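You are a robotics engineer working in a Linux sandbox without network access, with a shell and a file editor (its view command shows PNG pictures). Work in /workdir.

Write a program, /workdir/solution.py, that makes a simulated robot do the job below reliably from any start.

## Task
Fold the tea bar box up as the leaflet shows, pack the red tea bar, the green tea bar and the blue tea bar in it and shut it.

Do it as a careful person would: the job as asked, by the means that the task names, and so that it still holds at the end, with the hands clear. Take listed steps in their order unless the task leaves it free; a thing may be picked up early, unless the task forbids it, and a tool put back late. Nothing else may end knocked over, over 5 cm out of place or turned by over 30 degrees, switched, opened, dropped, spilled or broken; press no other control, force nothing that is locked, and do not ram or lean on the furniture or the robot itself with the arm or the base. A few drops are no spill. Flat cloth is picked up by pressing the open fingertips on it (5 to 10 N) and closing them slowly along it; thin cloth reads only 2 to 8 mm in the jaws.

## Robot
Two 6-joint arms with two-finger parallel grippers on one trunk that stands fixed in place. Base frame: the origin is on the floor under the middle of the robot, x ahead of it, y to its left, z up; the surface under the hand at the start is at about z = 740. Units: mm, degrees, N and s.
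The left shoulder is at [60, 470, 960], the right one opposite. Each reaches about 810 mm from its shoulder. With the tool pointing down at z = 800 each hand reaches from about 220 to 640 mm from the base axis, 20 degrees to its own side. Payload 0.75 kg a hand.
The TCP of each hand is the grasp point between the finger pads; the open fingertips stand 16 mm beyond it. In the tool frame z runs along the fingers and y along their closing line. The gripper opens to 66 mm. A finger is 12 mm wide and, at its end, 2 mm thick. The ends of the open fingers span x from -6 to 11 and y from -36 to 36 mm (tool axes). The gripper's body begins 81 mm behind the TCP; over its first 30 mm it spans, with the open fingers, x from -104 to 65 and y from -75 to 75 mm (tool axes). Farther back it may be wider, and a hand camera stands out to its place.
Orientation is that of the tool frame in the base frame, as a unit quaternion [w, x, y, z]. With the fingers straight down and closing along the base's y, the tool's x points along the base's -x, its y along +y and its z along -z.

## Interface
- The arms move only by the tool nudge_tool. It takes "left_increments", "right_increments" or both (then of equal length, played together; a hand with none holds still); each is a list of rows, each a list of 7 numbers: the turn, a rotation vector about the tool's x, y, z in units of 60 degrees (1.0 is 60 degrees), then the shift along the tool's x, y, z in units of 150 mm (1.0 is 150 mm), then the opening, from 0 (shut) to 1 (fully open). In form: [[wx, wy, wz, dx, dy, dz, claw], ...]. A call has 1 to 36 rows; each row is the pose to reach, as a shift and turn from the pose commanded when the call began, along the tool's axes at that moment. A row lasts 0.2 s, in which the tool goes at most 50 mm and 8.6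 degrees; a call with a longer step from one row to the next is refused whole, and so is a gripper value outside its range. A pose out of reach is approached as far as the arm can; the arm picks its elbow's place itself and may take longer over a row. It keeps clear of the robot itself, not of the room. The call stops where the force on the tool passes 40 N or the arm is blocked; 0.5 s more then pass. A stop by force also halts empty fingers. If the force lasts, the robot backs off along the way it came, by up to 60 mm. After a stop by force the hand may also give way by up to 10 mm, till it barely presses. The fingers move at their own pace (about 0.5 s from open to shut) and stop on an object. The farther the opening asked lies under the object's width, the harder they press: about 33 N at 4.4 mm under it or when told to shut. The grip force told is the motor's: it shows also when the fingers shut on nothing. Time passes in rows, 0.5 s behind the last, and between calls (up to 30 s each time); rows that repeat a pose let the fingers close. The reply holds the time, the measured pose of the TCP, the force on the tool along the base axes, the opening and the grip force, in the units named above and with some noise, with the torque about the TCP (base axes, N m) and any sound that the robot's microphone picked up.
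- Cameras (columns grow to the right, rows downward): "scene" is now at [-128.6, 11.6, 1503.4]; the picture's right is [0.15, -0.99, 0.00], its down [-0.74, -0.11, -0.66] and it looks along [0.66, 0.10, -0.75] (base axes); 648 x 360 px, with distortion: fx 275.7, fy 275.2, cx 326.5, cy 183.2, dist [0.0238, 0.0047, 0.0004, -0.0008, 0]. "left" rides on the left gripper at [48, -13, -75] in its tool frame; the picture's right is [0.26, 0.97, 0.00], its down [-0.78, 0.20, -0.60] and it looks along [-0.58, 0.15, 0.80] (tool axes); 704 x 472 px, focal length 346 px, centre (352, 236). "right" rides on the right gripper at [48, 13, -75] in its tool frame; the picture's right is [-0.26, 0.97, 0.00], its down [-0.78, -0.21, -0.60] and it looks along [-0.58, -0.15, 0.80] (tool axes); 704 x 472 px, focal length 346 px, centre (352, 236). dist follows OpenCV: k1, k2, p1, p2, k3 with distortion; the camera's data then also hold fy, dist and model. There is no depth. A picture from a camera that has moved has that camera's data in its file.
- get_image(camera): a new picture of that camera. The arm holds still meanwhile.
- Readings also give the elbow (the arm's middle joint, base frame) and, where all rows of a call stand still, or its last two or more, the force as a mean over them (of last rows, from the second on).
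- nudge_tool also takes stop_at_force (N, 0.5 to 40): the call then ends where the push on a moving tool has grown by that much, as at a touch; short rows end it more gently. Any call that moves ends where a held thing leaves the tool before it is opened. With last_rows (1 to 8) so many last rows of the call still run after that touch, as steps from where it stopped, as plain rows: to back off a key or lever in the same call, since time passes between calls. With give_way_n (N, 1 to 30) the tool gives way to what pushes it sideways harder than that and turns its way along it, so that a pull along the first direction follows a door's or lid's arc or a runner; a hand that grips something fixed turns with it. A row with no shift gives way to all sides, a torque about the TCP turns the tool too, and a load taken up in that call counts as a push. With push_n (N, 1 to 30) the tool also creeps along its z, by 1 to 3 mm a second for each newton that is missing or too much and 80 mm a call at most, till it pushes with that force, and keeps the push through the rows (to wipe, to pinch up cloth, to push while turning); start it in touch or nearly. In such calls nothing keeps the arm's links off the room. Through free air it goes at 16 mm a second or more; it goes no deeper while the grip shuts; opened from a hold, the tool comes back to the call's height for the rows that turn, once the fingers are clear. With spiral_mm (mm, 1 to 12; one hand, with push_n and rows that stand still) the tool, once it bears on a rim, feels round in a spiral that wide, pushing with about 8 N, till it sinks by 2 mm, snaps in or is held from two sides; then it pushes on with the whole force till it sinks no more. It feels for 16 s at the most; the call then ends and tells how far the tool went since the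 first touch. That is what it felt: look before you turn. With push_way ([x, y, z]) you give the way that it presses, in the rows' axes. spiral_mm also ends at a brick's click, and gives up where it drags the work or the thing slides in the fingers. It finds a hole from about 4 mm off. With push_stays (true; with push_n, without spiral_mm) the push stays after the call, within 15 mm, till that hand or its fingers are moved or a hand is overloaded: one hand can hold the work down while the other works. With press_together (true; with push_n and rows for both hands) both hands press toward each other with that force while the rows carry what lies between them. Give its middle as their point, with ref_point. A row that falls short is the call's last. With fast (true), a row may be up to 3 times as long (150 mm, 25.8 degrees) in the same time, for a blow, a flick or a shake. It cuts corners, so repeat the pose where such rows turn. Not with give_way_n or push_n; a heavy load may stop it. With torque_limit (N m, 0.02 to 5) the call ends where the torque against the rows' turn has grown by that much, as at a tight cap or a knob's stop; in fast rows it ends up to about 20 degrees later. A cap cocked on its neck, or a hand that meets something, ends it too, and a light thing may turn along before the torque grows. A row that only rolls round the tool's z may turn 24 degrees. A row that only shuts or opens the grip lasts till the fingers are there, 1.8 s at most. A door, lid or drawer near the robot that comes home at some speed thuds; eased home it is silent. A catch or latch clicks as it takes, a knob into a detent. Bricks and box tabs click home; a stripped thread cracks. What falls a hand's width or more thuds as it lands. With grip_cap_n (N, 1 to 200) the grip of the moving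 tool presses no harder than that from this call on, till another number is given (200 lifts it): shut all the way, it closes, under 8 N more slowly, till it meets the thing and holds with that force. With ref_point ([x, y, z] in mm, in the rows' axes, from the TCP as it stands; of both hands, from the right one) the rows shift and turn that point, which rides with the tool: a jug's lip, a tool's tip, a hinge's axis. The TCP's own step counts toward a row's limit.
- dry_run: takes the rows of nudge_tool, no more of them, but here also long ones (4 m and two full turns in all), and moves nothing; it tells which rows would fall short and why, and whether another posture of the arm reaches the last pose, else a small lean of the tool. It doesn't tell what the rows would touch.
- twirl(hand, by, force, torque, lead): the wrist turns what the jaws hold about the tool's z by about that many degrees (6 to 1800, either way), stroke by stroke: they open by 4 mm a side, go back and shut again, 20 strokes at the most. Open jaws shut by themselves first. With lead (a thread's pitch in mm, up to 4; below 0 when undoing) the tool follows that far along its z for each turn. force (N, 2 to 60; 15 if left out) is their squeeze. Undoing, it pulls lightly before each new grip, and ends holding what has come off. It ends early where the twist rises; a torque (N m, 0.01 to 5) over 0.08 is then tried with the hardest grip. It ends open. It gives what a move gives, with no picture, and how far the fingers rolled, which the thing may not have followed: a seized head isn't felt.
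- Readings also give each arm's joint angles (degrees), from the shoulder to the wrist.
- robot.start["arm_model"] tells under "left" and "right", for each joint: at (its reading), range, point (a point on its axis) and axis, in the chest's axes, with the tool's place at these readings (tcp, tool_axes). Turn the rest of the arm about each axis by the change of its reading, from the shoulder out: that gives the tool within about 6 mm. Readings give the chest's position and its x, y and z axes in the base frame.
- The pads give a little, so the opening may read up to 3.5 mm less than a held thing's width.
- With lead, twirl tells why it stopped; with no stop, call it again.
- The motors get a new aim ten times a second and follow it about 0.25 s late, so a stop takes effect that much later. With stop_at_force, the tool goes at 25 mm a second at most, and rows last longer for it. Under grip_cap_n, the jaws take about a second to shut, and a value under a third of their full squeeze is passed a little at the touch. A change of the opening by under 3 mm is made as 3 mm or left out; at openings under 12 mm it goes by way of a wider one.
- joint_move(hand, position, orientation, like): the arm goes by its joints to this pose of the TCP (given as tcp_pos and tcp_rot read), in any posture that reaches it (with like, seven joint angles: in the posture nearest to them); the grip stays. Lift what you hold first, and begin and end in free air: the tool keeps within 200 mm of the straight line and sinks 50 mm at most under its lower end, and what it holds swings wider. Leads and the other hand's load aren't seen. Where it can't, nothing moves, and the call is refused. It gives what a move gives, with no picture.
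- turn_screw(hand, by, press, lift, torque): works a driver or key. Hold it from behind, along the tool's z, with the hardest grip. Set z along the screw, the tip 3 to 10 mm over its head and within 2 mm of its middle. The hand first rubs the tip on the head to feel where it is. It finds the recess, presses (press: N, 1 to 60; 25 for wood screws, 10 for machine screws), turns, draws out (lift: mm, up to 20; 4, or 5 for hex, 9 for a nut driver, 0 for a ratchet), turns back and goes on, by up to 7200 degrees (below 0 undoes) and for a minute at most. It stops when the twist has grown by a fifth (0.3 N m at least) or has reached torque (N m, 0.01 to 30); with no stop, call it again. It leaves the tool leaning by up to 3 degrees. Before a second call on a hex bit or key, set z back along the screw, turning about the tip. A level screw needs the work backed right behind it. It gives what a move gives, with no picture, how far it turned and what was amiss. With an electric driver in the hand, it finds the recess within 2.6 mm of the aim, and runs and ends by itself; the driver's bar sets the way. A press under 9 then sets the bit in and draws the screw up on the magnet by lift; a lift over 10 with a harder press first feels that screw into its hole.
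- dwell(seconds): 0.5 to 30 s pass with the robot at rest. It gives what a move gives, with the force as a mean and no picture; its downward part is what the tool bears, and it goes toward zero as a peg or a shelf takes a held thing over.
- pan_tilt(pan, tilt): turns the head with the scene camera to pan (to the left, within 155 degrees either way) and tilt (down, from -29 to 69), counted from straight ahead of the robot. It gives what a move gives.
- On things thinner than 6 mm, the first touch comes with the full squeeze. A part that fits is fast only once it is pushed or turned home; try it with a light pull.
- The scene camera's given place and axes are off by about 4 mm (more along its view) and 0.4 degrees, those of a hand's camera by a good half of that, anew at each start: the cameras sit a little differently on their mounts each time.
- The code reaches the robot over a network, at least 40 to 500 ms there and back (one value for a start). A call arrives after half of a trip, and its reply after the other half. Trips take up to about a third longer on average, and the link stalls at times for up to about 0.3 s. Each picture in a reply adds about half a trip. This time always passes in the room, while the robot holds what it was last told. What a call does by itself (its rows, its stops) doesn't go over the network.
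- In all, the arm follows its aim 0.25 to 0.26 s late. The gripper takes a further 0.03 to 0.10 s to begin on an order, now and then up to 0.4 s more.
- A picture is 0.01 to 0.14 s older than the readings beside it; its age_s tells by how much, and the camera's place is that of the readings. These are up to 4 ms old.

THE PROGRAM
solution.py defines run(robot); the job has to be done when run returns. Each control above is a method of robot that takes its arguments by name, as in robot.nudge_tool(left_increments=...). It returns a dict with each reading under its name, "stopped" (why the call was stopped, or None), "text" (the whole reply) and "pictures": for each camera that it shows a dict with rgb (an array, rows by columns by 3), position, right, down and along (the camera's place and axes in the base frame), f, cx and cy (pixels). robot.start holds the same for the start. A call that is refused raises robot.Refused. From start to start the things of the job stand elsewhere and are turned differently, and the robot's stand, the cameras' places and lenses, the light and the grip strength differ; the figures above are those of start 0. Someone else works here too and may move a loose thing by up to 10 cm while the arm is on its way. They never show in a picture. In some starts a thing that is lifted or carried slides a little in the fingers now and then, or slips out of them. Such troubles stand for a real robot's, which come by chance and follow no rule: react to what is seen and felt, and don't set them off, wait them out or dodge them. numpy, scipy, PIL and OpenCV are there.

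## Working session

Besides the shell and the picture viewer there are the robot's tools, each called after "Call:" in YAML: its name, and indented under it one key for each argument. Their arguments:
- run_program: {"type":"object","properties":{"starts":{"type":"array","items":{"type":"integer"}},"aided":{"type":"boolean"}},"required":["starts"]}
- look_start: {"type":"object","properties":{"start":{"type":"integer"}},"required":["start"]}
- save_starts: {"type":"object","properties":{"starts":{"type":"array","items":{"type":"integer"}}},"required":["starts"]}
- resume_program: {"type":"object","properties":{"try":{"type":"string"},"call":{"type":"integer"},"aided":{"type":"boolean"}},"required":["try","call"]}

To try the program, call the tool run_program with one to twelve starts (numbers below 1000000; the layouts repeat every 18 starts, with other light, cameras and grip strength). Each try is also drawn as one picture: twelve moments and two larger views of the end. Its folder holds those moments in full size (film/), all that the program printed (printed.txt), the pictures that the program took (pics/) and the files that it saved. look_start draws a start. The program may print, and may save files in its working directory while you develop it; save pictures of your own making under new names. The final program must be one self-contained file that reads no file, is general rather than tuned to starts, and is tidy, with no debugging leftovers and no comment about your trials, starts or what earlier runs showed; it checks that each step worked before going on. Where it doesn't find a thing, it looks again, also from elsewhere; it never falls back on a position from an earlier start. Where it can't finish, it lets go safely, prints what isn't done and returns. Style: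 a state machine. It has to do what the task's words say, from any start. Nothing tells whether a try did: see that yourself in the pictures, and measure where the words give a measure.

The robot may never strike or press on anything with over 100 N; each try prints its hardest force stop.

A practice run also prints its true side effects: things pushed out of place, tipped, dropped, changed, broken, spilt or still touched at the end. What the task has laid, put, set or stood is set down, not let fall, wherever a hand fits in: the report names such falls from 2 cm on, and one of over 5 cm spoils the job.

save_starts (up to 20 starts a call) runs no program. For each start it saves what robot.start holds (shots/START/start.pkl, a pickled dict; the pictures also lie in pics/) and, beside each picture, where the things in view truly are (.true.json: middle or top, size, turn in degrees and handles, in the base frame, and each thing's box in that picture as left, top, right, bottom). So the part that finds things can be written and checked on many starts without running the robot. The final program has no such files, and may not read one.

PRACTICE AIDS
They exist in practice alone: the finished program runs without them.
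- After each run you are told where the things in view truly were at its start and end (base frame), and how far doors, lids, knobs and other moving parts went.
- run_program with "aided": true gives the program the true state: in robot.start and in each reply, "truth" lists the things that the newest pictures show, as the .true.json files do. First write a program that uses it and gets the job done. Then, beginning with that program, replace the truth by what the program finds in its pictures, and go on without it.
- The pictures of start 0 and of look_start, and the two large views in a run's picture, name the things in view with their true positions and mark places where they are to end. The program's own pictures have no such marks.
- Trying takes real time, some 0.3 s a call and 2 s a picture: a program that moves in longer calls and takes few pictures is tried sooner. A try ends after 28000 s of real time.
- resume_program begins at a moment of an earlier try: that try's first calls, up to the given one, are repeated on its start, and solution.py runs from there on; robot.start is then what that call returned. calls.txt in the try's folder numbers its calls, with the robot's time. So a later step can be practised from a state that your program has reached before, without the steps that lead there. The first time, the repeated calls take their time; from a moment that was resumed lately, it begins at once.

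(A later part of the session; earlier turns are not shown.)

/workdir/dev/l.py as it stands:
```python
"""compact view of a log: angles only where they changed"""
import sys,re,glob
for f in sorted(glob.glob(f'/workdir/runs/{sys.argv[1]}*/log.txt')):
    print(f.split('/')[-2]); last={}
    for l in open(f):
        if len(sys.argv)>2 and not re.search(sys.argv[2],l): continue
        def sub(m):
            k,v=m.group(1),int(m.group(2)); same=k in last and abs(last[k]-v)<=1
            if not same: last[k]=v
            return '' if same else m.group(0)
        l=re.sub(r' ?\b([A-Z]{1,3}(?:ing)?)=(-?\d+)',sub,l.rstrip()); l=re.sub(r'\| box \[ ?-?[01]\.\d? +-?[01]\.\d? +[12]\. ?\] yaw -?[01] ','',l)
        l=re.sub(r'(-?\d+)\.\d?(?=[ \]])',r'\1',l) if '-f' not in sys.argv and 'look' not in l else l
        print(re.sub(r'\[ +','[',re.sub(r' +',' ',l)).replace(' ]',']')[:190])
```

Call:
run_program:
  starts: [0,4]
  aided: true

```text
start 0: the program ran to its end; ended at 320 s after 191 calls; force stops 0; side effects: gs flat box is still touched; gs flat box left front ear is still touched; picture: runs/033_start0/film.png
truly, at the start (base frame, mm): tea bar box middle [400.0, 58.0, 741.0], turned -9.0 degrees; tea bar middle [568.0, -317.0, 749.0], turned 29.0 degrees; tea bar box inside top [400.0, 60.0, 743.0], turned -9.0 degrees; tea bar middle [413.0, -242.0, 749.0], turned 169.0 degrees; tea bar middle [632.0, -202.0, 749.0], turned -165.0 degrees; tea bar box inner wall middle [378.0, -86.0, 741.0], turned to 0.0 degrees (shut 90.0, open 0.0); tea bar box wall top middle [382.0, -61.0, 741.0], turned to -0.0 degrees (shut 90.0, open 0.0); tea bar box left side middle [292.0, 74.0, 741.0], turned to 0.0 degrees (shut 90.0, open 0.0);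 tea bar box front wall middle [386.0, -35.0, 741.0], turned to -0.0 degrees (shut 90.0, open 0.0); tea bar box right front ear middle [493.0, -54.0, 741.0], turned to -0.0 degrees (shut 90.0, open 0.0); tea bar box left back ear middle [306.0, 167.0, 741.0], turned to 0.0 degrees (shut 90.0, open 0.0); tea bar box left front ear middle [278.0, -21.0, 741.0], turned to -0.0 degrees (shut 90.0, open 0.0); tea bar box back wall middle [414.0, 151.0, 741.0], turned to -0.0 degrees (shut 90.0, open 0.0); tea bar box left lid wing middle [330.0, 257.0, 741.0], turned to 0.0 degrees (shut 90.0, open 0.0); tea bar box lid middle [428.0, 239.0, 741.0], turned to -0.0 degrees (shut 90.0, open 0.0); tea bar box right side middle [508.0, 42.0, 741.0], turned to 0.0 degrees (shut 90.0, open 0.0)
truly, at the end (base frame, mm): tea bar box middle [371.0, 53.0, 741.0], turned -5.0 degrees; tea bar middle [568.0, -317.0, 749.0], turned 29.0 degrees; tea bar box inside top [371.0, 55.0, 743.0], turned -5.0 degrees; tea bar middle [413.0, -242.0, 749.0], turned 169.0 degrees; tea bar middle [632.0, -202.0, 749.0], turned -165.0 degrees; tea bar box left front ear middle [304.0, -10.0, 767.0], turned to 90.0 degrees (shut 90.0, open 0.0); tea bar box front wall middle [362.0, -41.0, 742.0], turned to 0.0 degrees (shut 90.0, open 0.0); tea bar box back wall middle [379.0, 147.0, 742.0], turned to 0.0 degrees (shut 90.0, open 0.0); tea bar box left back ear middle [313.0, 124.0, 767.0], turned to 94.9 degrees (shut 90.0, open 0.0); tea bar box wall top middle [360.0, -67.0, 742.0], turned to -0.2 degrees (shut 90.0, open 0.0); tea bar box left side middle [282.0, 61.0, 764.0], turned to 82.6 degrees (shut 90.0, open 0.0); tea bar box inner wall middle [358.0, -91.0, 748.0], turned to 17.7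 degrees (shut 90.0, open 0.0); tea bar box right side middle [459.0, 45.0, 764.0], turned to 85.5 degrees (shut 90.0, open 0.0); tea bar box right front ear middle [424.0, -24.0, 766.0], turned to 81.7 degrees (shut 90.0, open 0.0); tea bar box right back ear middle [473.0, 137.0, 763.0], turned to -13.9 degrees (shut 90.0, open 0.0); tea bar box lid middle [387.0, 235.0, 742.0], turned to -0.0 degrees (shut 90.0, open 0.0)
truly, parts that move: tea bar box inner wall turns from 90 (shut) to 0 (open) degrees: 0 at the start, -0.6 to 46.4 on the way, 17.7 at the end; tea bar box wall top turns from 90 (shut) to 0 (open) degrees: -0 at the start, -0.2 to 14.3 on the way, -0.2 at the end; tea bar box left side turns from 90 (shut) to 0 (open) degrees: 0 at the start, 0 to 159.7 on the way, 82.6 at the end; tea bar box front wall turns from 90 (shut) to 0 (open) degrees: -0 at the start, -0.5 to 0.7 on the way, 0 at the end; tea bar box right front ear turns from 90 (shut) to 0 (open) degrees: -0 at the start, -70.4 to 154 on the way, 81.7 at the end; tea bar box left back ear turns from 90 (shut) to 0 (open) degrees: 0 at the start, -74.9 to 172 on the way, 94.9 at the end; tea bar box left front ear turns from 90 (shut) to 0 (open) degrees: -0 at the start, -74.9 to 154.6 on the way, 90 at the end; tea bar box back wall turns from 90 (shut) to 0 (open) degrees: -0 at the start, -0.1 to 0.1 on the way, 0 at the end
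, 23.1] [0.8, 0.0, 0.0] [378.7, 84.8, 760.1] [330.2, -116.1, 787.3] 
170 nudge_tool ['right_increments'] [2.7, -3.1, 22.9] [0.7, 0.4, 1.0] [378.7, 84.8, 760.1] [327.9, -119.6, 781.9] 
171 nudge_tool ['right_increments'] [1.7, -3.2, 23.5] [0.9, 0.2, 1.1] [378.7, 84.9, 760.1] [326.4, -122.5, 777.4] 
172 nudge_tool ['right_increments'] [2.4, -3.1, 22.8] [0.3, 0.2, 1.3] [378.6, 84.9, 760.1] [324.2, -125.1, 772.5] 
173 nudge_tool ['right_increments'] [1.2, -1.8, 24.4] [-0.5, -0.6, -1.1] [378.7, 86.3, 760.1] [333.5, -76.9, 845.6] 
174 nudge_tool ['right_increments'] [1.4, -1.8, 24.5] [-1.6, -0.4, 0.1] [378.7, 86.3, 760.1] [335.8, -30.2, 833.4] 
175 nudge_tool ['right_increments'] [2.1, -1.9, 24.1] [-1.3, -1.3, 0.2] [378.7, 86.3, 760.1] [334.0, -22.6, 830.3] 
176 nudge_tool ['right_increments'] [2.5, -3.1, 23.7] [-1.3, -1.3, 1.3] [378.7, 86.3, 760.1] [329.0, -25.1, 819.5] 
177 nudge_tool ['right_increments'] [1.2, -1.9, 24.6] [-0.5, 0.2, 1.5] [378.7, 86.3, 760.1] [328.2, -26.5, 816.9] 
178 nudge_tool ['right_increments'] [1.5, -2.5, 24.6] [-0.6, -1.3, 0.8] [378.7, 86.3, 760.1] [325.6, -29.4, 811.6] 
179 nudge_tool ['right_increments'] [1.9, -1.3, 24.1] [-1.6, -2.9, 0.3] [378.6, 86.3, 760.1] [325.8, -25.5, 803.7] 
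180 nudge_tool ['right_increments'] [2.9, -1.6, 24.4] [-1.6, -1.6, 0.7] [378.6, 86.4, 760.1] [324.7, -20.9, 805.7] 
181 nudge_tool ['right_increments'] [2.3, -1.8, 23.4] [-0.8, -2.9, -0.4] [378.6, 86.4, 760.1] [326.7, -11.0, 802.5] 
182 nudge_tool ['right_increments'] [1.4, -2.2, 24.2] [-1.2, -2.4, 1.1] [378.6, 86.4, 760.1] [326.0, -8.5, 797.9] 
183 nudge_tool ['right_increments'] [1.3, -1.7, 25.3] [-0.9, -3.0, 0.8] [378.6, 86.4, 760.1] [324.7, -7.1, 798.2] 
184 nudge_tool ['right_increments'] [1.0, -0.7, 23.6] [-2.2, -2.5, -0.2] [378.6, 86.4, 760.1] [323.2, -7.3, 790.7] 
185 nudge_tool ['right_increments'] [2.1, -1.1, 23.7] [-2.2, -2.1, 1.2] [378.6, 86.4, 760.1] [323.1, -9.5, 784.7] 
186 nudge_tool ['right_increments'] [0.7, -1.1, 23.5] [1.5, 3.0, -0.5] [378.6, 86.4, 760.1] [321.0, -17.3, 786.5] 
187 nudge_tool ['right_increments'] [2.0, -1.6, 25.1] [-0.1, -1.3, -0.7] [378.5, 86.4, 760.1] [320.9, -18.5, 786.2] 
188 nudge_tool ['right_increments'] [1.5, -1.8, 24.3] [-2.3, -3.7, 0.3] [378.5, 86.4, 760.1] [323.1, -14.8, 789.1] 
189 nudge_tool ['right_increments'] [2.3, -1.7, 24.5] [-3.0, -2.4, 0.9] [378.5, 86.4, 760.1] [322.4, -14.6, 782.5] 
190 nudge_tool ['right_increments'] [1.9, -2.0, 24.4] [-3.8, -4.8, 2.0] [378.6, 86.5, 760.1] [322.8, -15.0, 781.8]

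start 4: the program ran to its end; ended at 321 s after 184 calls; force stops 0; side effects: gs flat box is still touched; gs flat box front is still touched; gs flat box inner is still touched; picture: runs/033_start4/film.png
truly, at the start (base frame, mm): tea bar box middle [404.0, 11.0, 741.0], turned -6.0 degrees; tea bar middle [405.0, -271.0, 749.0], turned 91.0 degrees; tea bar box inside top [405.0, 13.0, 743.0], turned -6.0 degrees; tea bar middle [597.0, -99.0, 749.0], turned -78.0 degrees; tea bar middle [518.0, -218.0, 749.0], turned -51.0 degrees; tea bar box left back ear middle [305.0, 115.0, 741.0], turned to 0.0 degrees (shut 90.0, open 0.0); tea bar box back wall middle [414.0, 105.0, 741.0], turned to -0.0 degrees (shut 90.0, open 0.0); tea bar box left side middle [296.0, 22.0, 741.0], turned to 0.0 degrees (shut 90.0, open 0.0); tea bar box left lid wing middle [325.0, 206.0, 741.0], turned to 0.0 degrees (shut 90.0, open 0.0); tea bar box lid middle [423.0, 193.0, 741.0], turned to -0.0 degrees (shut 90.0, open 0.0); tea bar box left front ear middle [286.0, -75.0, 741.0], turned to -0.0 degrees (shut 90.0, open 0.0); tea bar box front wall middle [395.0, -83.0, 741.0], turned to -0.0 degrees (shut 90.0, open 0.0); tea bar box right back ear middle [522.0, 93.0, 741.0], turned to 0.0 degrees (shut 90.0, open 0.0); tea bar box right side middle [513.0, 0.0, 741.0], turned to 0.0 degrees (shut 90.0, open 0.0); tea bar box right lid wing middle [522.0, 186.0, 741.0], turned to 0.0 degrees (shut 90.0, open 0.0); tea bar box lid flap middle [431.0, 277.0, 741.0], turned to 0.0 degrees (shut 90.0, open 0.0)
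truly, at the end (base frame, mm): tea bar box middle [379.0, 55.0, 741.0], turned 2.0 degrees; tea bar middle [405.0, -271.0, 749.0], turned 91.0 degrees; tea bar box inside top [379.0, 56.0, 743.0], turned 2.0 degrees; tea bar middle [597.0, -99.0, 749.0], turned -78.0 degrees; tea bar middle [518.0, -218.0, 749.0], turned -51.0 degrees; tea bar box left front ear middle [323.0, -16.0, 764.0], turned to 89.5 degrees (shut 90.0, open 0.0); tea bar box wall top middle [381.0, -15.0, 786.0], turned to 92.5 degrees (shut 90.0, open 0.0); tea bar box inner wall middle [381.0, -3.0, 766.0], turned to 67.6 degrees (shut 90.0, open 0.0); tea bar box front wall middle [381.0, -18.0, 764.0], turned to 88.6 degrees (shut 90.0, open 0.0); tea bar box back wall middle [376.0, 149.0, 742.0], turned to 0.0 degrees (shut 90.0, open 0.0); tea bar box right back ear middle [438.0, 123.0, 764.0], turned to 94.1 degrees (shut 90.0, open 0.0); tea bar box left back ear middle [316.0, 120.0, 764.0], turned to 92.0 degrees (shut 90.0, open 0.0); tea bar box left side middle [292.0, 52.0, 764.0], turned to 90.0 degrees (shut 90.0, open 0.0); tea bar box right side middle [465.0, 58.0, 764.0], turned to 90.0 degrees (shut 90.0, open 0.0); tea bar box lid middle [372.0, 238.0, 742.0], turned to -0.0 degrees (shut 90.0, open 0.0); tea bar box right lid wing middle [471.0, 244.0, 742.0], turned to 0.0 degrees (shut 90.0, open 0.0)
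truly, parts that move: tea bar box left back ear turns from 90 (shut) to 0 (open) degrees: 0 at the start, -72.5 to 172 on the way, 92 at the end; tea bar box back wall turns from 90 (shut) to 0 (open) degrees: -0 at the start, -0.1 to 0.1 on the way, 0 at the end; tea bar box left side turns from 90 (shut) to 0 (open) degrees: 0 at the start, 0 to 159 on the way, 90 at the end; tea bar box left lid wing turns from 90 (shut) to 0 (open) degrees: 0 at the start, 0 to 0.1 on the way, 0.1 at the end; tea bar box lid turns from 90 (shut) to 0 (open) degrees: -0 at the start, -0.1 to 0.1 on the way, -0 at the end; tea bar box left front ear turns from 90 (shut) to 0 (open) degrees: -0 at the start, -72.5 to 153.2 on the way, 89.5 at the end; tea bar box front wall turns from 90 (shut) to 0 (open) degrees: -0 at the start, -0.1 to 91.4 on the way, 88.6 at the end; tea bar box right back ear turns from 90 (shut) to 0 (open) degrees: 0 at the start, -73.8 to 172 on the way, 94.1 at the end
s'] [1.9, -1.7, 21.4] [-1.3, -3.6, 3.6] [381.2, 99.6, 759.7] [339.2, -37.0, 810.2] 
163 nudge_tool ['right_increments'] [2.0, -2.4, 22.1] [-2.0, -3.0, 3.9] [381.2, 99.6, 759.7] [339.0, -35.7, 808.9] 
164 nudge_tool ['right_increments'] [2.4, -2.0, 22.2] [-2.0, -4.5, 3.9] [381.2, 99.7, 759.7] [338.5, -28.4, 803.8] 
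165 nudge_tool ['right_increments'] [0.8, -3.0, 22.9] [-2.7, -5.0, 4.4] [381.2, 99.7, 759.6] [340.1, -16.7, 801.4] 
166 nudge_tool ['right_increments'] [1.7, -2.2, 22.6] [-0.2, -4.4, 4.3] [381.2, 99.7, 759.6] [339.9, -16.1, 800.9] 
167 nudge_tool ['right_increments'] [2.4, -1.4, 22.7] [-1.3, -2.9, 6.2] [381.2, 99.7, 759.7] [341.0, -9.3, 799.6] 
168 nudge_tool ['right_increments'] [1.9, -0.6, 22.3] [2.1, -1.4, 6.7] [381.1, 99.7, 759.7] [340.9, -9.6, 798.7] 
169 nudge_tool ['right_increments'] [1.4, -1.9, 22.5] [1.5, -0.8, 5.2] [381.1, 99.7, 759.7] [339.4, -10.8, 796.2] 
170 nudge_tool ['right_increments'] [2.4, -1.2, 23.1] [0.8, 0.2, 4.4] [381.0, 99.7, 759.7] [338.4, -11.4, 788.8] 
171 nudge_tool ['right_increments'] [2.2, -2.7, 22.7] [1.8, -0.2, 5.4] [381.0, 99.9, 759.4] [337.4, -13.3, 782.7] 
172 nudge_tool ['right_increments'] [1.9, -1.1, 22.3] [0.2, -0.2, 4.4] [381.0, 99.8, 759.4] [336.8, -13.3, 781.0] 
173 nudge_tool ['right_increments'] [1.5, -1.4, 22.1] [0.1, 1.3, 3.7] [381.0, 99.8, 759.4] [336.8, -13.2, 781.0] 
174 nudge_tool ['right_increments'] [1.9, -1.4, 21.8] [2.4, 3.5, 4.5] [381.0, 99.8, 759.4] [336.4, -13.3, 779.2] 
175 nudge_tool ['right_increments'] [2.3, -4.7, 21.4] [1.9, 5.2, 7.9] [380.9, 99.8, 759.4] [336.5, -16.0, 779.0] 
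176 nudge_tool ['right_increments'] [2.6, -2.7, 20.1] [1.5, 7.2, 8.6] [380.9, 99.8, 759.4] [336.5, -16.0, 779.0] 
177 nudge_tool ['right_increments'] [1.7, -3.2, 21.4] [1.3, 8.9, 11.5] [380.9, 99.8, 759.4] [336.5, -16.0, 779.0] 
178 nudge_tool ['right_increments'] [2.1, -2.8, 21.5] [-0.1, 6.4, 9.9] [380.8, 99.7, 759.4] [336.5, -16.0, 779.0] 
179 nudge_tool ['right_increments'] [1.6, -4.4, 21.9] [2.0, 11.1, 4.6] [380.7, 99.6, 759.4] [336.4, -16.0, 779.1] 
180 nudge_tool ['right_increments'] [2.5, -3.1, 20.9] [2.9, 15.3, 4.9] [380.7, 99.5, 759.4] [336.3, -16.3, 779.1] 
181 nudge_tool ['right_increments'] [2.9, -5.4, 19.0] [-1.0, 10.6, 2.2] [379.9, 98.7, 759.6] [336.0, -17.2, 779.0] 
182 nudge_tool ['right_increments'] [3.5, -5.5, 18.3] [-1.1, 11.3, 5.3] [379.7, 98.5, 759.6] [336.0, -17.4, 779.1] 
183 nudge_tool ['right_increments'] [2.4, -5.2, 19.1] [-0.6, 10.5, 5.8] [379.6, 98.4, 759.5] [336.1, -17.6, 779.1]
```

```bash
cd /workdir; python3 dev/l.py 033 | cut -c1-260; cat dev/exp.py
```

```text
033_start0
#1 look [400.2 58. -8.7]
jump left
jump right
22 #15 dragged: | box [-13 -6 2] yaw 6 | l tip [-38 179 3] e [11 5 0] F [8 -0 11] w 0 | r tip [-5 -89 2] e [3 1 -1] F [2 4 11] w 0.0
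24 #17 dragged 2: | box [-17 -9 2] yaw 7 | l tip [-49 175 3] e [-0 1 0] F [5 1 10] w 0 | r tip [-8 -92 2] e [0 -1 -1] F [4 5 9] w 0.0
#20 dragged [379 50 -1]
41 #27 pinch land [18 1 0] w 59 g 13 first: WT=11 IW=11 | r tip [-45 -138 10] e [-0 0 -1] F [0 -0 23] w 58.5
46 #29 w 59 g 12 second: WT=14 IW=28 | r tip [-45 -137 17] e [-0 -4 -1] F [-2 -7 27] w 51.3
#32 look [381.3 57.7 -2.9] IW=10
62 #39 pinch land [19 2 0] w 57 g 12 first: WT=8 IW=24 | r tip [-45 -141 9] e [-0 -2 -2] F [-0 -2 25] w 49.8
68 #41 w 48 g 13 second: WT=2 IW=46 | box [0 3 2] yaw -0 | r tip [-44 -138 15] e [-0 -4 -3] F [-1 -6 24] w 42.6
#44 look [383.3 69.7 -3.5] IW=20
jump left
90 #54 pinch land [20 -2 2] w 58 g 13 first: FS=24 | l tip [101 47 11] e [-0 -0 -0] F [0 1 35] w 57.0
96 #56 w 58 g 13 second: FS=47 | l tip [99 46 16] e [0 -0 -0] F [5 -2 28] w 50.5
#59 look [369.2 72.2 -3.3] FS=20
jump left
112 #66 pinch land [17 -2 2] w 58 g 12 first: NS=5 | l tip [-98 33 10] e [3 0 -1] F [0 -1 18] w 45.6
118 #68 w 53 g 12 second: NS=38 | l tip [-102 33 15] e [-4 0 -2] F [-5 1 20] w 41.4
#71 look [381. 69.8 -4.] NS=16
132 #77 hold: | r tip [1 -51 2] e [1 0 -2] F [0 2 20] w 50.2
141 #82 arc 120: NS=113 | l tip [-40 45 37] e [-5 -2 0] F [-5 2 3] w 66.1
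146 #86 arc 0 i2: NS=139 NFE=-8 NBE=-8 | l tip [-27 44 30] e [-0 -2 -0] F [-4 -1 4] w 66.1
151 #90 arc 3 i2: NS=160 NFE=-75 NBE=-75 | l tip [-20 44 19] e [0 -2 -0] F [-8 0 11] w 66.1
#92 look [381.2 69.4 -4.1] NS=90 NFE=-38 NBE=-38
163 #97 arc 120: FS=113 | l tip [41 50 40] e [5 2 3] F [6 -1 -1] w 66.1
168 #101 arc 0 i2: FS=135 | l tip [28 48 33] e [0 1 3] F [-0 3 6] w 66.1
173 #105 arc 3 i2: FS=159 FFE=-70 FBE=-70 | l tip [24 46 19] e [3 -1 -1] F [12 -5 12] w 66.1
#107 look [380.6 69.6 -3.6] FS=88 FFE=-34 FBE=-34
188 #114 hold: | l tip [0 101 3] e [0 -0 -0] F [4 -4 21] w 60.0
196 #118 ear 102: NFE=99 | r tip [-49 -72 15] e [1 -2 -0] F [1 2 -1] w 0.0
201 #119 ear squeezed: NFE=155 | r tip [-76 -33 16] e [-2 0 0] F [-0 -2 0] w 23.6
#121 look [380.6 69.4 -3.6] NS=87 NFE=83
214 #127 ear 102: FS=84 FFE=102 | r tip [50 -68 17] e [-0 1 1] F [-2 -3 0] w 0.0
219 #128 ear squeezed: FS=89 FFE=154 | r tip [76 -34 17] e [2 -0 1] F [-1 -3 0] w 23.6
#130 look [380.7 69.3 -3.6] FS=86 FFE=82
236 #140 hold: | r tip [-0 -107 2] e [-0 -0 -1] F [-0 -0 22] w 60.4
246 #146 ear 102: NBE=109 | l tip [-52 70 15] e [-0 0 -0] F [1 0 -1] w 0.0
252 #147 ear squeezed: NBE=172 | l tip [-84 33 16] e [0 0 0] F [1 0 -0] w 8 stopped in row 16 (left hand): the held thing left the tool; the commanded pose is now the measured one stopped in
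#149 look [378.6 70.4 -3.5] NS=82 NBE=95
265 #155 ear 102: FS=90 FFE=89 | box [-36 -27 2] yaw -0 | l tip [52 67 17] e [0 -2 1] F [-0 -0 0] w 1.9
270 #156 ear squeezed: FS=86 FFE=85 FBE=-14 | box [-10 -24 2] yaw -2 | l tip [82 29 14] e [-1 -2 -1] F [-1 1 -0] w 8.0
#158 look [367. 47.4 -6.3]
286 #166 hold: FFE=82 | box [3 4 1] yaw 1 | l tip [1 30 4] e [1 -2 -0] F [5 -4 22] w 0.0
#167 look [371. 51.4 -5.]
295 #173 raised [38 3 21]: IW=18 | l tip [-1 27 4] e [1 -0 -0] F [1 -1 24] w 0 | r tip [-32 -118 87] e [11 10 29] F [-0 -0 -1] w 0.0
297 #174 raised [92 7 24]: | r tip [-34 -71 75] e [9 9 17] F [-1 -0 0] w 65.7
302 #178 roll 0 i2: | r tip [-44 -72 53] e [-0 0 -0] F [-0 -1 0] w 65.7
305 #180 roll 3 i1: | r tip [-45 -64 47] e [-0 -0 -2] F [-1 -1 0] w 55.9
306 #181 roll 6 i0: | r tip [-43 -55 43] e [1 -1 -0] F [-0 -3 -0] w 39.9
310 #183 roll 9 i1: | r tip [-43 -56 38] e [1 -0 -0] F [-0 -3 0] w 33.8
 !! clearance hands 18 table 113 platform 92
311 #184 roll 12 i0: | r tip [-44 -58 30] e [0 0 -0] F [-2 -2 -0] w 30.8
 !! clearance hands 15 table 105 platform 92
313 #185 roll 15 i0: NFE=86 | r tip [-43 -60 24] e [0 1 0] F [-2 -2 1] w 21.3
 !! clearance hands 15 table 101 platform 91
 !! clearance hands 17 table 101 platform 91
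 !! clearance hands 17 table 101 platform 91
 !! clearance hands 17 table 101 platform 91
318 #189 roll 18 i2: | r tip [-44 -65 22] e [0 1 2] F [-2 -2 0] w 12.5
 !! clearance hands 17 table 101 platform 91
320 #190 squeezed: NFE=90 | l tip [-1 27 4] e [1 -0 -0] F [2 -1 24] w 0 | r tip [-43 -66 21] e [0 0 2] F [-3 -5 2] w 2.3
#191 look [370.8 53. -5.2]
033_start4
#1 look [404.4 11. -5.9]
jump left
jump right
17 #10 dragged: | box [-16 27 2] yaw 6 | l tip [-44 217 3] e [5 -4 0] F [4 -3 10] w 0 | r tip [-7 -53 3] e [14 -9 -0] F [0 -5 10] w 0.0
20 #13 dragged 2: | box [-21 31 2] yaw 6 | l tip [-50 222 3] e [-0 0 0] F [3 -2 9] w 0 | r tip [-19 -44 4] e [2 -1 -0] F [5 -3 10] w 0.0
#16 dragged [381 47 -0]
40 #25 pinch land [19 2 1] w 56 g 14 first: WT=11 IW=11 | r tip [-45 -138 10] e [-0 0 -1] F [-2 -3 24] w 55.5
45 #27 w 56 g 14 second: WT=6 IW=34 | r tip [-45 -137 16] e [-0 -4 -2] F [-4 -10 26] w 47.7
#30 look [383.9 57.7 -0.8] IW=12
jump left
67 #38 pinch land [20 -4 2] w 60 g 14 first: | box [2 -1 1] yaw -0 | l tip [92 45 8] e [-10 -2 -3] F [-3 3 31] w 36.0
72 #40 w 60 g 14 second: | box [2 -1 1] yaw 1 | l tip [89 45 12] e [-8 -1 -4] F [-3 0 31] w 35.4
#43 look [383.6 56.4 -0.5]
86 #48 pinch land [20 -3 2] w 60 g 14 first: FS=2 | box [2 -1 1] yaw -1 | l tip [92 45 8] e [-9 -1 -2] F [-4 3 27] w 36.3
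91 #50 w 60 g 15 second: FS=40 | l tip [101 47 17] e [3 -0 -0] F [6 -5 20] w 49.1
#53 look [370.4 56.6 0.4] FS=16
jump left
107 #59 pinch land [18 -2 2] w 56 g 15 first: NS=23 | l tip [-100 32 12] e [1 -0 0] F [-1 1 22] w 55.1
113 #61 w 56 g 14 second: NS=36 | box [3 -0 1] yaw -0 | l tip [-101 32 15] e [-3 -0 -1] F [-3 2 22] w 41.4
#64 look [381.6 55.4 0.4] NS=15
130 #73 hold: | r tip [0 -51 3] e [0 0 -1] F [1 2 23] w 50.0
138 #76 arc 120: NS=108 | l tip [-42 42 37] e [-7 -4 0] F [-5 3 3] w 66.0
142 #80 arc 0 i2: NS=136 NFE=-3 NBE=-3 | l tip [-29 43 30] e [-1 -4 -0] F [-4 -3 4] w 66.0
148 #84 arc 3 i2: NS=159 NFE=-72 NBE=-72 | l tip [-21 43 19] e [-0 -4 -0] F [-8 -3 11] w 66.0
#86 look [382.6 55.6 0.2] NS=89 NFE=-35 NBE=-36
159 #90 arc 120: FS=106 | l tip [45 51 37] e [10 4 0] F [7 -3 -0] w 66.0
164 #94 arc 0 i2: FS=135 | l tip [28 48 33] e [1 1 2] F [2 2 1] w 66.0
169 #98 arc 3 i2: FS=160 FFE=-74 FBE=-74 | l tip [23 46 19] e [2 -0 -1] F [10 -2 13] w 66.0
#100 look [380.6 55.8 1.2] FS=88 FFE=-36 FBE=-36
183 #107 hold: | l tip [2 100 4] e [2 -1 -0] F [3 -4 21] w 59.5
194 #113 ear 102: NFE=97 | r tip [-49 -71 15] e [2 -1 -0] F [2 0 -1] w 0.0
199 #114 ear squeezed: NS=92 NFE=153 | r tip [-73 -34 15] e [0 -0 -0] F [-0 -2 1] w 23.5
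#116 look [380.9 55.7 1.3] NS=85 NFE=82
211 #120 ear 102: FFE=94 | r tip [52 -71 15] e [1 -1 -0] F [-2 -2 0] w 0.0
216 #121 ear squeezed: FFE=152 | r tip [77 -34 17] e [3 -0 1] F [1 1 0] w 23.5
#123 look [380.9 55.7 1.4] FS=86 FFE=81
230 #131 hold: | r tip [1 -106 2] e [1 0 -0] F [1 2 21] w 59.7
239 #135 ear 102: NS=88 NBE=99 | l tip [-51 72 15] e [0 2 -0] F [0 0 -1] w 0.0
244 #136 ear squeezed: NS=90 NBE=172 | l tip [-83 31 17] e [1 0 1] F [2 -1 1] w 9.0
#138 look [379.6 56.4 1.1] NS=86 NBE=92
258 #144 ear 102: FBE=97 | l tip [52 72 15] e [0 1 -0] F [-3 1 0] w 0.0
263 #145 ear squeezed: FS=89 FBE=172 | l tip [85 33 16] e [1 2 0] F [-1 2 0] w 8.7
#147 look [379.6 56.2 1.2] FS=85 FBE=94
279 #154 hold: | l tip [2 31 5] e [2 -0 0] F [3 -4 21] w 0.0
#155 look [380.4 55.2 1.2]
jump right
288 #160 raised [38 3 13]: FW=17 WT=14 IW=33 | l tip [1 32 5] e [1 -0 0] F [2 -1 21] w 0 | r tip [-45 -138 53] e [-0 -4 -2] F [-2 -4 -1] w 0.0
290 #161 raised [92 7 15]: FW=84 WT=8 IW=25 NS=84 NFE=89 FS=83 FFE=89 | r tip [-43 -86 60] e [1 -2 1] F [-1 -3 2] w 65.7
293 #163 roll 0 i1: FW=91 WT=11 IW=29 NFE=91 FFE=91 | r tip [-42 -75 56] e [1 -0 1] F [-2 -3 3] w 65.7
294 #164 roll 3 i0: WT=25 IW=35 NFE=97 FFE=96 | r tip [-43 -68 51] e [1 0 1] F [-2 -4 3] w 65.6
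297 #166 roll 6 i1: WT=44 NFE=101 FFE=99 | r tip [-42 -56 47] e [2 -0 0] F [-0 -4 4] w 42.2
301 #169 roll 9 i2: WT=58 IW=44 NFE=95 FFE=95 | r tip [-43 -53 41] e [0 1 0] F [1 -0 5] w 36.5
303 #170 roll 12 i0: FW=87 WT=81 IW=46 NS=88 NFE=89 FS=88 FFE=89 | r tip [-45 -57 33] e [-0 0 -1] F [0 0 4] w 31.6
308 #174 roll 15 i2: WT=97 IW=50 NS=90 FS=90 | r tip [-47 -59 23] e [-2 1 -2] F [2 3 4] w 25.0
314 #178 roll 18 i2: FW=89 IW=62 | r tip [-47 -62 23] e [-2 3 2] F [0 6 9] w 18.5
319 #182 roll 21 i2: WT=93 IW=67 | r tip [-47 -63 23] e [-3 3 3] F [-0 11 5] w 17.6
320 #183 squeezed: | l tip [-0 31 5] e [0 -1 0] F [2 -5 19] w 0 | r tip [-47 -63 23] e [-3 3 3] F [-0 10 5] w 17.5
#184 look [378.6 54.8 2.1] NFE=82


import pickle, json, os
np.set_printoptions(precision=1, suppress=True, linewidth=200)
LOG=open('log.txt','w')
def log(*a): print(*a,file=LOG,flush=True)
NM={'left side':'near side','right side':'far side','left front ear':'near front ear','right front ear':'far front ear','left back ear':'near back ear','right back ear':'far back ear','left lid wing':'near wing','right lid wing':'far wing','lid flap':'flap'}
def short(k): return ''.join(w[0] for w in k.split()).upper()+('ing' if 'wing' in k else '')
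def truth(r): return {NM.get(n,n):t for t in r.get('truth',[]) for n in [t['name'].replace('tea bar box ','')]}
def true_box(r,box=None):
    T=truth(r); box=box or Box(0,0,0)
    for k in box.angles:
        if k in T: box.angles[k]=T[k]['now']
    K=[k for k in ('near side','far side','front wall','back wall') if k in T]
    if 'tea bar box' in T:
        b=T['tea bar box']; c=np.array(b['centre'],float)
        A=np.array([(0,0)]+[PANELS[k].hinge for k in K],float); B=np.array([c[:2]]+[T[k]['pivot'][:2] for k in K])
        ax=[np.degrees(np.arctan2(*T[k]['axis'][1::-1]))-np.degrees(np.arctan2(*np.cross(PANELS[k].outward,Z)[1::-1])) for k in K]
        ax=(np.array(ax)+180)%360-180
        box.place=least_squares(lambda x:np.r_[((A@turn(Z*x[2])[:2,:2].T+x[:2])-B).ravel(),x[2]-b['yaw'],(x[2]-ax)],[c[0],c[1],b['yaw']]).x
    return box
def report(job,tag,hands=(),pic=None):
    m=job.mover; r=m.reply
    if pic:
        for c in pic.split(): r=m.robot.get_image(camera=c)
    T=truth(r); s=' '.join(f"{short(k)}={T[k]['now']:.0f}" for k in PANELS if k in T and abs(T[k]['now'])>=2)
    b=T.get('tea bar box'); inv=job.box.pose.inverse()
    if b: s+=f" | box {inv@np.array(b['centre'])} yaw {b['yaw']-job.box.place[2]:.0f}"+(f" tilt {b['tilt']}" if b['tilt'] else '')
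    for h in hands:
        a=m.arms[h]; s+=f" | {h[0]} tip {inv@(a.pose@(TIP*Z))} e {inv.R@(a.pose@(TIP*Z)-a.target@(TIP*Z))} F {inv.R@a.force} w {a.width}"
    extra=[l for l in m.reply['text'].split('\n') if any(k in l for k in('sound','short','hear','click','slip','left the'))]
    log(f"{m.reply['time']:.0f} #{getattr(m.robot,'n',0)} {tag}: {s}",m.reply['stopped'] or '',*extra)
OFF={0:([0.29,-0.02,0.13,-2.49,0.42,0.26],[1.41,0.54,-0.29,-3.03,-1.11,-1.43]),4:([0.52,0.13,-0.17,-0.58,-0.8,1.92],[0.76,0.18,-0.43,-0.29,-1.33,4.02])}
RANGE=[[-175.0, 175.0], [-104.0, 70.0], [0.0, 0.0], [2.0, 178.0], [-175.0, 175.0], [-105.0, 126.0], [-175.0, 175.0]]
class Counted:
    def __init__(s,robot):
        s.r=robot; s.n=0; s.Refused=robot.Refused; s.start=dict(robot.start); s.start.setdefault('arm_model',{h:{'range':RANGE} for h in HANDS})
    def __getattr__(s,k):
        def f(**a):
            s.n+=1; r=getattr(s.r,k)(**a)
            if 'left_force' in r: print(s.n,k,[x for x in a if 'incr' in x] or a.get('hand',''),r['left_force'],r['right_force'],r['left_tcp_pos'],r['right_tcp_pos'],r['stopped'] or '')
            return r
        return f
from scipy.spatial import cKDTree
def _box(a,b,st=8):
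    g=[np.linspace(a[i],b[i],int(abs(b[i]-a[i])/st)+2) for i in range(3)]; P=np.stack(np.meshgrid(*g),-1).reshape(-1,3)
    return P[((P==np.array(a))|(P==np.array(b))).any(1)]
_BODY=np.concatenate([_box([-32,-75,-100],[27,75,-77]),_box([-38,-20,-135],[15,20,-100]),_box([-104,-26,-125],[-70,26,-95]),_box([-70,-20,-137],[-38,20,-115]),_box([-35,-35,-215],[35,35,-135],12)])
def hand_points(arm,pose,w,q):
    F=[]
    for z in np.r_[16:-36:-4,-45,-55,-65,-75]:
        k=min(16-z,51); hw=6+k*.43 if z>-40 else 20; c=2.5*(1-k/51); i=w/2+.07*(16-z); o=w/2+2+.5*k
        F+=[(c+a*hw,s*y,z) for a in(-1,-.5,0,.5,1) for y in(i,(i+o)/2,o) for s in(1,-1)]
    P=pose@np.concatenate([F,_BODY,_box([27,-13*arm.side-13,-90],[65,-13*arm.side+13,-66])])
    R=turn(arm.axes[0]*q[0])@turn(Y*q[1]); el=arm.points[1]+R@(arm.points[2]-arm.points[1]); wr=pose@(-199.75*Z)
    d=unit(wr-el); a=unit(np.cross(d,Z)); b=np.cross(d,a)
    C=[el+(wr-el)*t+32*(a*cos(k)+b*sin(k)) for t in np.linspace(0,1,15) for k in range(0,360,45)]
    return np.concatenate([P,C]),len(F)
CLEAR={}
_send=Mover.send
def send(self,steps,**o):
    n=max(map(len,steps.values())); worst=(999,999,999)
    for k in sorted({*range(0,n,2),n-1}):
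        P={}
        for h,a in self.arms.items():
            st=steps[h][min(k,len(steps[h])-1)] if h in steps else Step(a.aim,0,0,a.opening)
            P[h]=hand_points(a,a.forward(st.q+a.offset),st.opening,st.q+a.offset)
        d=cKDTree(P['left'][0]).query(P['right'][0],distance_upper_bound=60)[0].min()
        B=np.concatenate([P[h][0][P[h][1]:] for h in steps])
        worst=np.minimum(worst,(d,B[:,2].min()-740,np.hypot(np.maximum(B[:,0]-165,0),np.maximum(B[:,2]-850,0)).min()))
    if worst[0]<18 or worst[1]<22 or worst[2]<15: log(f'   !! clearance hands {worst[0]:.0f} table {worst[1]:.0f} platform {worst[2]:.0f}')
    return _send(self,steps,**o)
Mover.send=send
```

View /workdir/runs/033_start4/film.png

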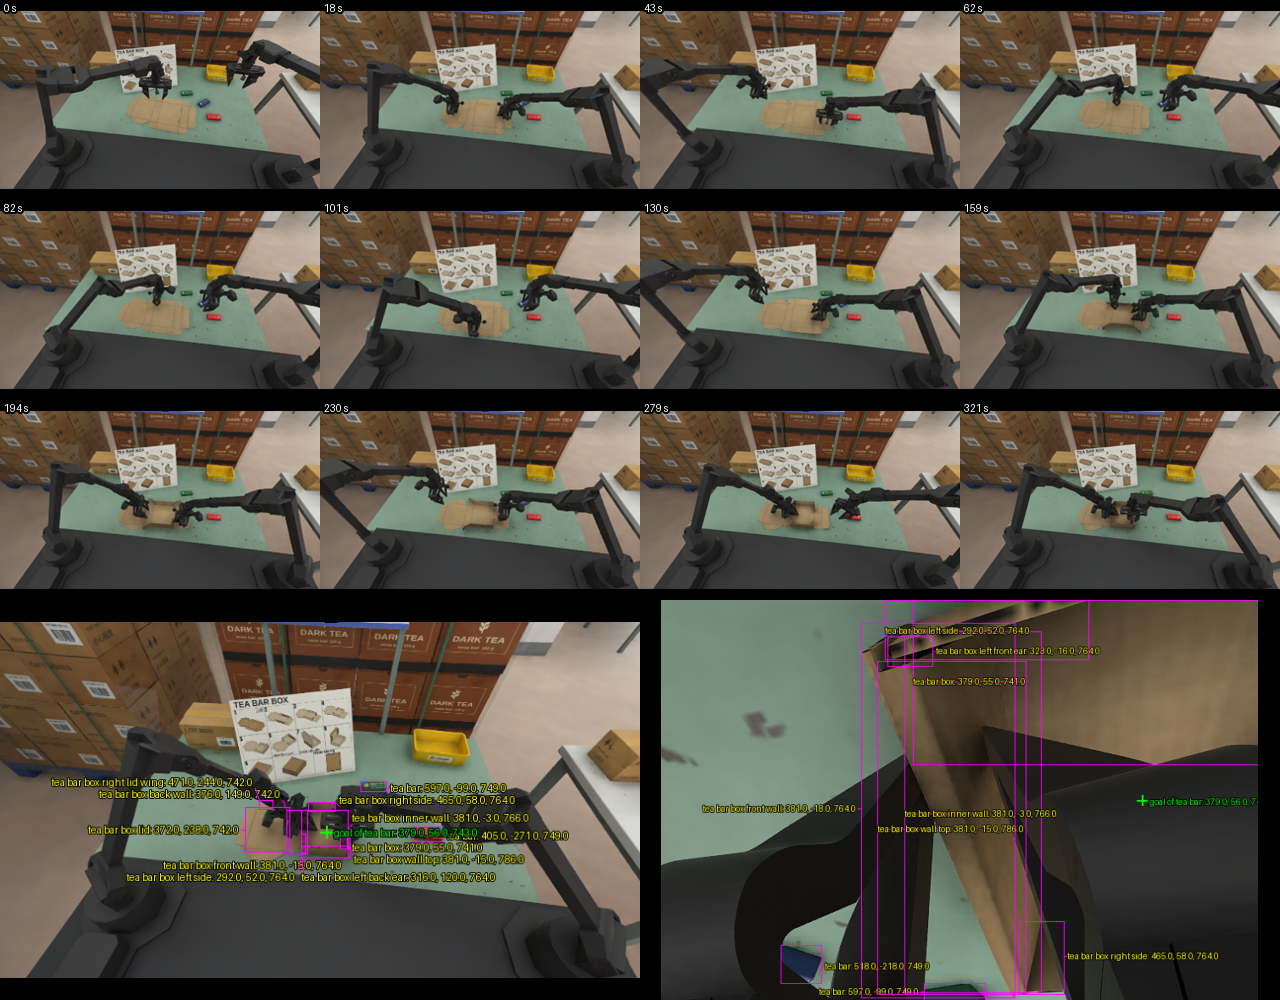

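```bash
cd /workdir; sed -n 143,152p runs/033_start0/printed.txt | cut -c1-330; echo; sed -n 154,160p runs/033_start4/printed.txt | cut -c1-200; ls runs/033_start4 | head -30; cat dev/fake.py dev/l.py
```

```text
154 nudge_tool ['left_increments'] [0.6, -0.6, -1.6] [-0.7, -1.0, -1.0] [502.4, 175.0, 781.4] [375.7, -44.6, 762.5] 
155 nudge_tool ['left_increments'] [-0.3, -0.3, 0.0] [0.6, -2.7, 1.3] [438.1, 137.4, 774.5] [376.9, -45.5, 762.5] 
156 nudge_tool ['left_increments'] [-1.0, 1.4, -0.1] [0.2, -0.9, 0.2] [465.6, 96.9, 772.3] [376.9, -45.0, 762.6] 
157 nudge_tool ['left_increments'] [-0.5, -0.3, -1.3] [0.2, -0.5, -0.2] [465.1, 152.2, 846.7] [376.8, -45.0, 762.6] 
159 nudge_tool ['right_increments'] [-0.6, 0.0, -0.6] [0.5, 0.2, -1.2] [465.3, 152.4, 847.7] [382.9, -35.3, 877.0] 
160 nudge_tool ['right_increments'] [-0.9, -0.9, -1.3] [0.6, 1.4, 0.1] [466.3, 152.1, 848.9] [311.1, -129.5, 882.7] 
161 nudge_tool ['left_increments'] [-1.2, 0.3, 1.2] [1.4, 2.7, -0.2] [375.2, 84.5, 767.1] [310.7, -129.9, 882.7] 
162 nudge_tool ['left_increments'] [-1.6, 1.5, 1.4] [0.7, 1.5, -0.4] [376.4, 86.0, 766.4] [310.7, -130.0, 882.7] 
163 nudge_tool ['left_increments'] [-0.8, -0.1, 0.6] [0.9, 1.2, -0.7] [376.9, 86.4, 765.7] [310.5, -130.1, 882.6] 
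164 nudge_tool ['left_increments'] [-2.8, 2.5, 6.9] [1.2, 2.0, -0.7] [379.0, 84.4, 760.7] [310.5, -130.3, 882.6] 

167 nudge_tool ['right_increments'] [2.4, -1.4, 22.7] [-1.3, -2.9, 6.2] [381.2, 99.7, 759.7] [341.0, -9.3, 799.6] 
168 nudge_tool ['right_increments'] [1.9, -0.6, 22.3] [2.1, -1.4, 6.7] [381.1, 99.7, 759.7] [340.9, -9.6, 798.7] 
169 nudge_tool ['right_increments'] [1.4, -1.9, 22.5] [1.5, -0.8, 5.2] [381.1, 99.7, 759.7] [339.4, -10.8, 796.2] 
170 nudge_tool ['right_increments'] [2.4, -1.2, 23.1] [0.8, 0.2, 4.4] [381.0, 99.7, 759.7] [338.4, -11.4, 788.8] 
171 nudge_tool ['right_increments'] [2.2, -2.7, 22.7] [1.8, -0.2, 5.4] [381.0, 99.9, 759.4] [337.4, -13.3, 782.7] 
172 nudge_tool ['right_increments'] [1.9, -1.1, 22.3] [0.2, -0.2, 4.4] [381.0, 99.8, 759.4] [336.8, -13.3, 781.0] 
173 nudge_tool ['right_increments'] [1.5, -1.4, 22.1] [0.1, 1.3, 3.7] [381.0, 99.8, 759.4] [336.8, -13.2, 781.0] 
calls.txt
film
film.png
log.txt
pics
printed.txt
solution.py
state1.pkl
state100.pkl
state116.pkl
state123.pkl
state138.pkl
state147.pkl
state155.pkl
state16.pkl
state184.pkl
state30.pkl
state43.pkl
state53.pkl
state64.pkl
state86.pkl
"""offline: perfect tracking, reports reach and clearances per reported stage"""
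import pickle,sys,os
os.chdir('/tmp')
exec(open('/workdir/solution.py').read())
def panel_points(box,st=6):
    out=[]
    for k,p in PANELS.items():
        o=np.array(p.outline); g=np.stack(np.meshgrid(np.arange(o[:,0].min(),o[:,0].max()+1,st),np.arange(o[:,1].min(),o[:,1].max()+1,st)),-1).reshape(-1,2)
        g=g[[cv2.pointPolygonTest(o.astype('f4'),(float(a),float(b)),False)>=0 for a,b in g]]
        e=np.concatenate([np.linspace(a,b,int(np.linalg.norm(a-b)/st)+2) for a,b in zip(o,np.roll(o,1,0))]); g=np.r_[g,e]
        out.append(box.panel_pose(k)@np.c_[g,np.full(len(g),1.5)])
    return np.concatenate(out)
W={}
JOB=[None]
def measure(self,cur,moving):
    P={h:hand_points(a,a.forward(cur[h].q+a.offset),cur[h].opening,cur[h].q+a.offset) for h,a in self.arms.items()}
    d=cKDTree(P['left'][0]).query(P['right'][0],distance_upper_bound=99)[0].min()
    B=np.concatenate([P[h][0][P[h][1]:] for h in moving])
    bp=panel_points(JOB[0].box); bp=bp[bp[:,2]>748]
    v=dict(hands=min(d,99),table=B[:,2].min()-740,platform=np.hypot(np.maximum(B[:,0]-165,0),np.maximum(B[:,2]-850,0)).min(),
           box=cKDTree(bp).query(B,distance_upper_bound=99)[0].min() if len(bp) else 99,
           wrist=min(abs(cur[h].q[4]) for h in moving),elbow=min(cur[h].q[2] for h in moving),roll=min(175-abs(cur[h].q[5]) for h in moving))
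    for k in v: W[k]=min(W.get(k,99),v[k])
def fsend(self,steps,**o):
    n=max(map(len,steps.values()))
    for k in sorted({*range(0,n,2),n-1}):
        measure(self,{h:steps[h][min(k,len(steps[h])-1)] if h in steps else Step(a.aim,0,0,a.opening) for h,a in self.arms.items()},steps)
    for h in steps:
        a=self.arms[h]; a.aim,a.way,a.command,a.opening=steps[h][-1]; a.q=a.aim.copy(); a.force=-a.push; a.width=a.opening
def fjump(self,h,pose,like=None):
    a=self.arms[h]; q=a.inverse(pose,vec(45,40,60,0,70,0) if like is None else like)
    if q is None: raise Trouble(f'jump {h} {pose.p}')
    q0=a.q
    for t in np.linspace(0,1,8): measure(self,{g:Step(q0+(q-q0)*t if g==h else b.aim,0,0,b.opening) for g,b in self.arms.items()},[h])
    a.aim=q-a.offset; a.q=a.aim.copy()
Mover.send=fsend; Mover.jump=fjump
LIM=dict(hands=22,table=22,platform=25,box=12,wrist=15,elbow=25,roll=10)
def report(job,tag,hands=(),pic=None):
    bad={k:round(v) for k,v in W.items() if v<LIM[k]}
    if bad or '-v' in sys.argv: print(tag,bad or {k:round(v) for k,v in W.items()})
    W.clear()
def flook(s,tag='look',cams=''):
    report(s,tag); print('  --',s.box.place,' '.join(f"{short(k)}={v:.0f}" for k,v in s.box.angles.items() if abs(v)>=2))
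Job.look=flook
_init=Job.__init__
def finit(s,robot,n=0):
    _init(s,robot,n); JOB[0]=s; s.box=Box(400,58,-9)
Job.__init__=finit
class R:
    start=pickle.load(open('/workdir/shots/0/start.pkl','rb')); Refused=Exception
    def __getattr__(s,k): return lambda **a:s.start
if __name__=='__main__': run(R())
"""compact view of a log: angles only where they changed"""
import sys,re,glob
for f in sorted(glob.glob(f'/workdir/runs/{sys.argv[1]}*/log.txt')):
    print(f.split('/')[-2]); last={}
    for l in open(f):
        if len(sys.argv)>2 and not re.search(sys.argv[2],l): continue
        def sub(m):
            k,v=m.group(1),int(m.group(2)); same=k in last and abs(last[k]-v)<=1
            if not same: last[k]=v
            return '' if same else m.group(0)
        l=re.sub(r' ?\b([A-Z]{1,3}(?:ing)?)=(-?\d+)',sub,l.rstrip()); l=re.sub(r'\| box \[ ?-?[01]\.\d? +-?[01]\.\d? +[12]\. ?\] yaw -?[01] ','',l)
        l=re.sub(r'(-?\d+)\.\d?(?=[ \]])',r'\1',l) if '-f' not in sys.argv and 'look' not in l else l
        print(re.sub(r'\[ +','[',re.sub(r' +',' ',l)).replace(' ]',']')[:190])
```

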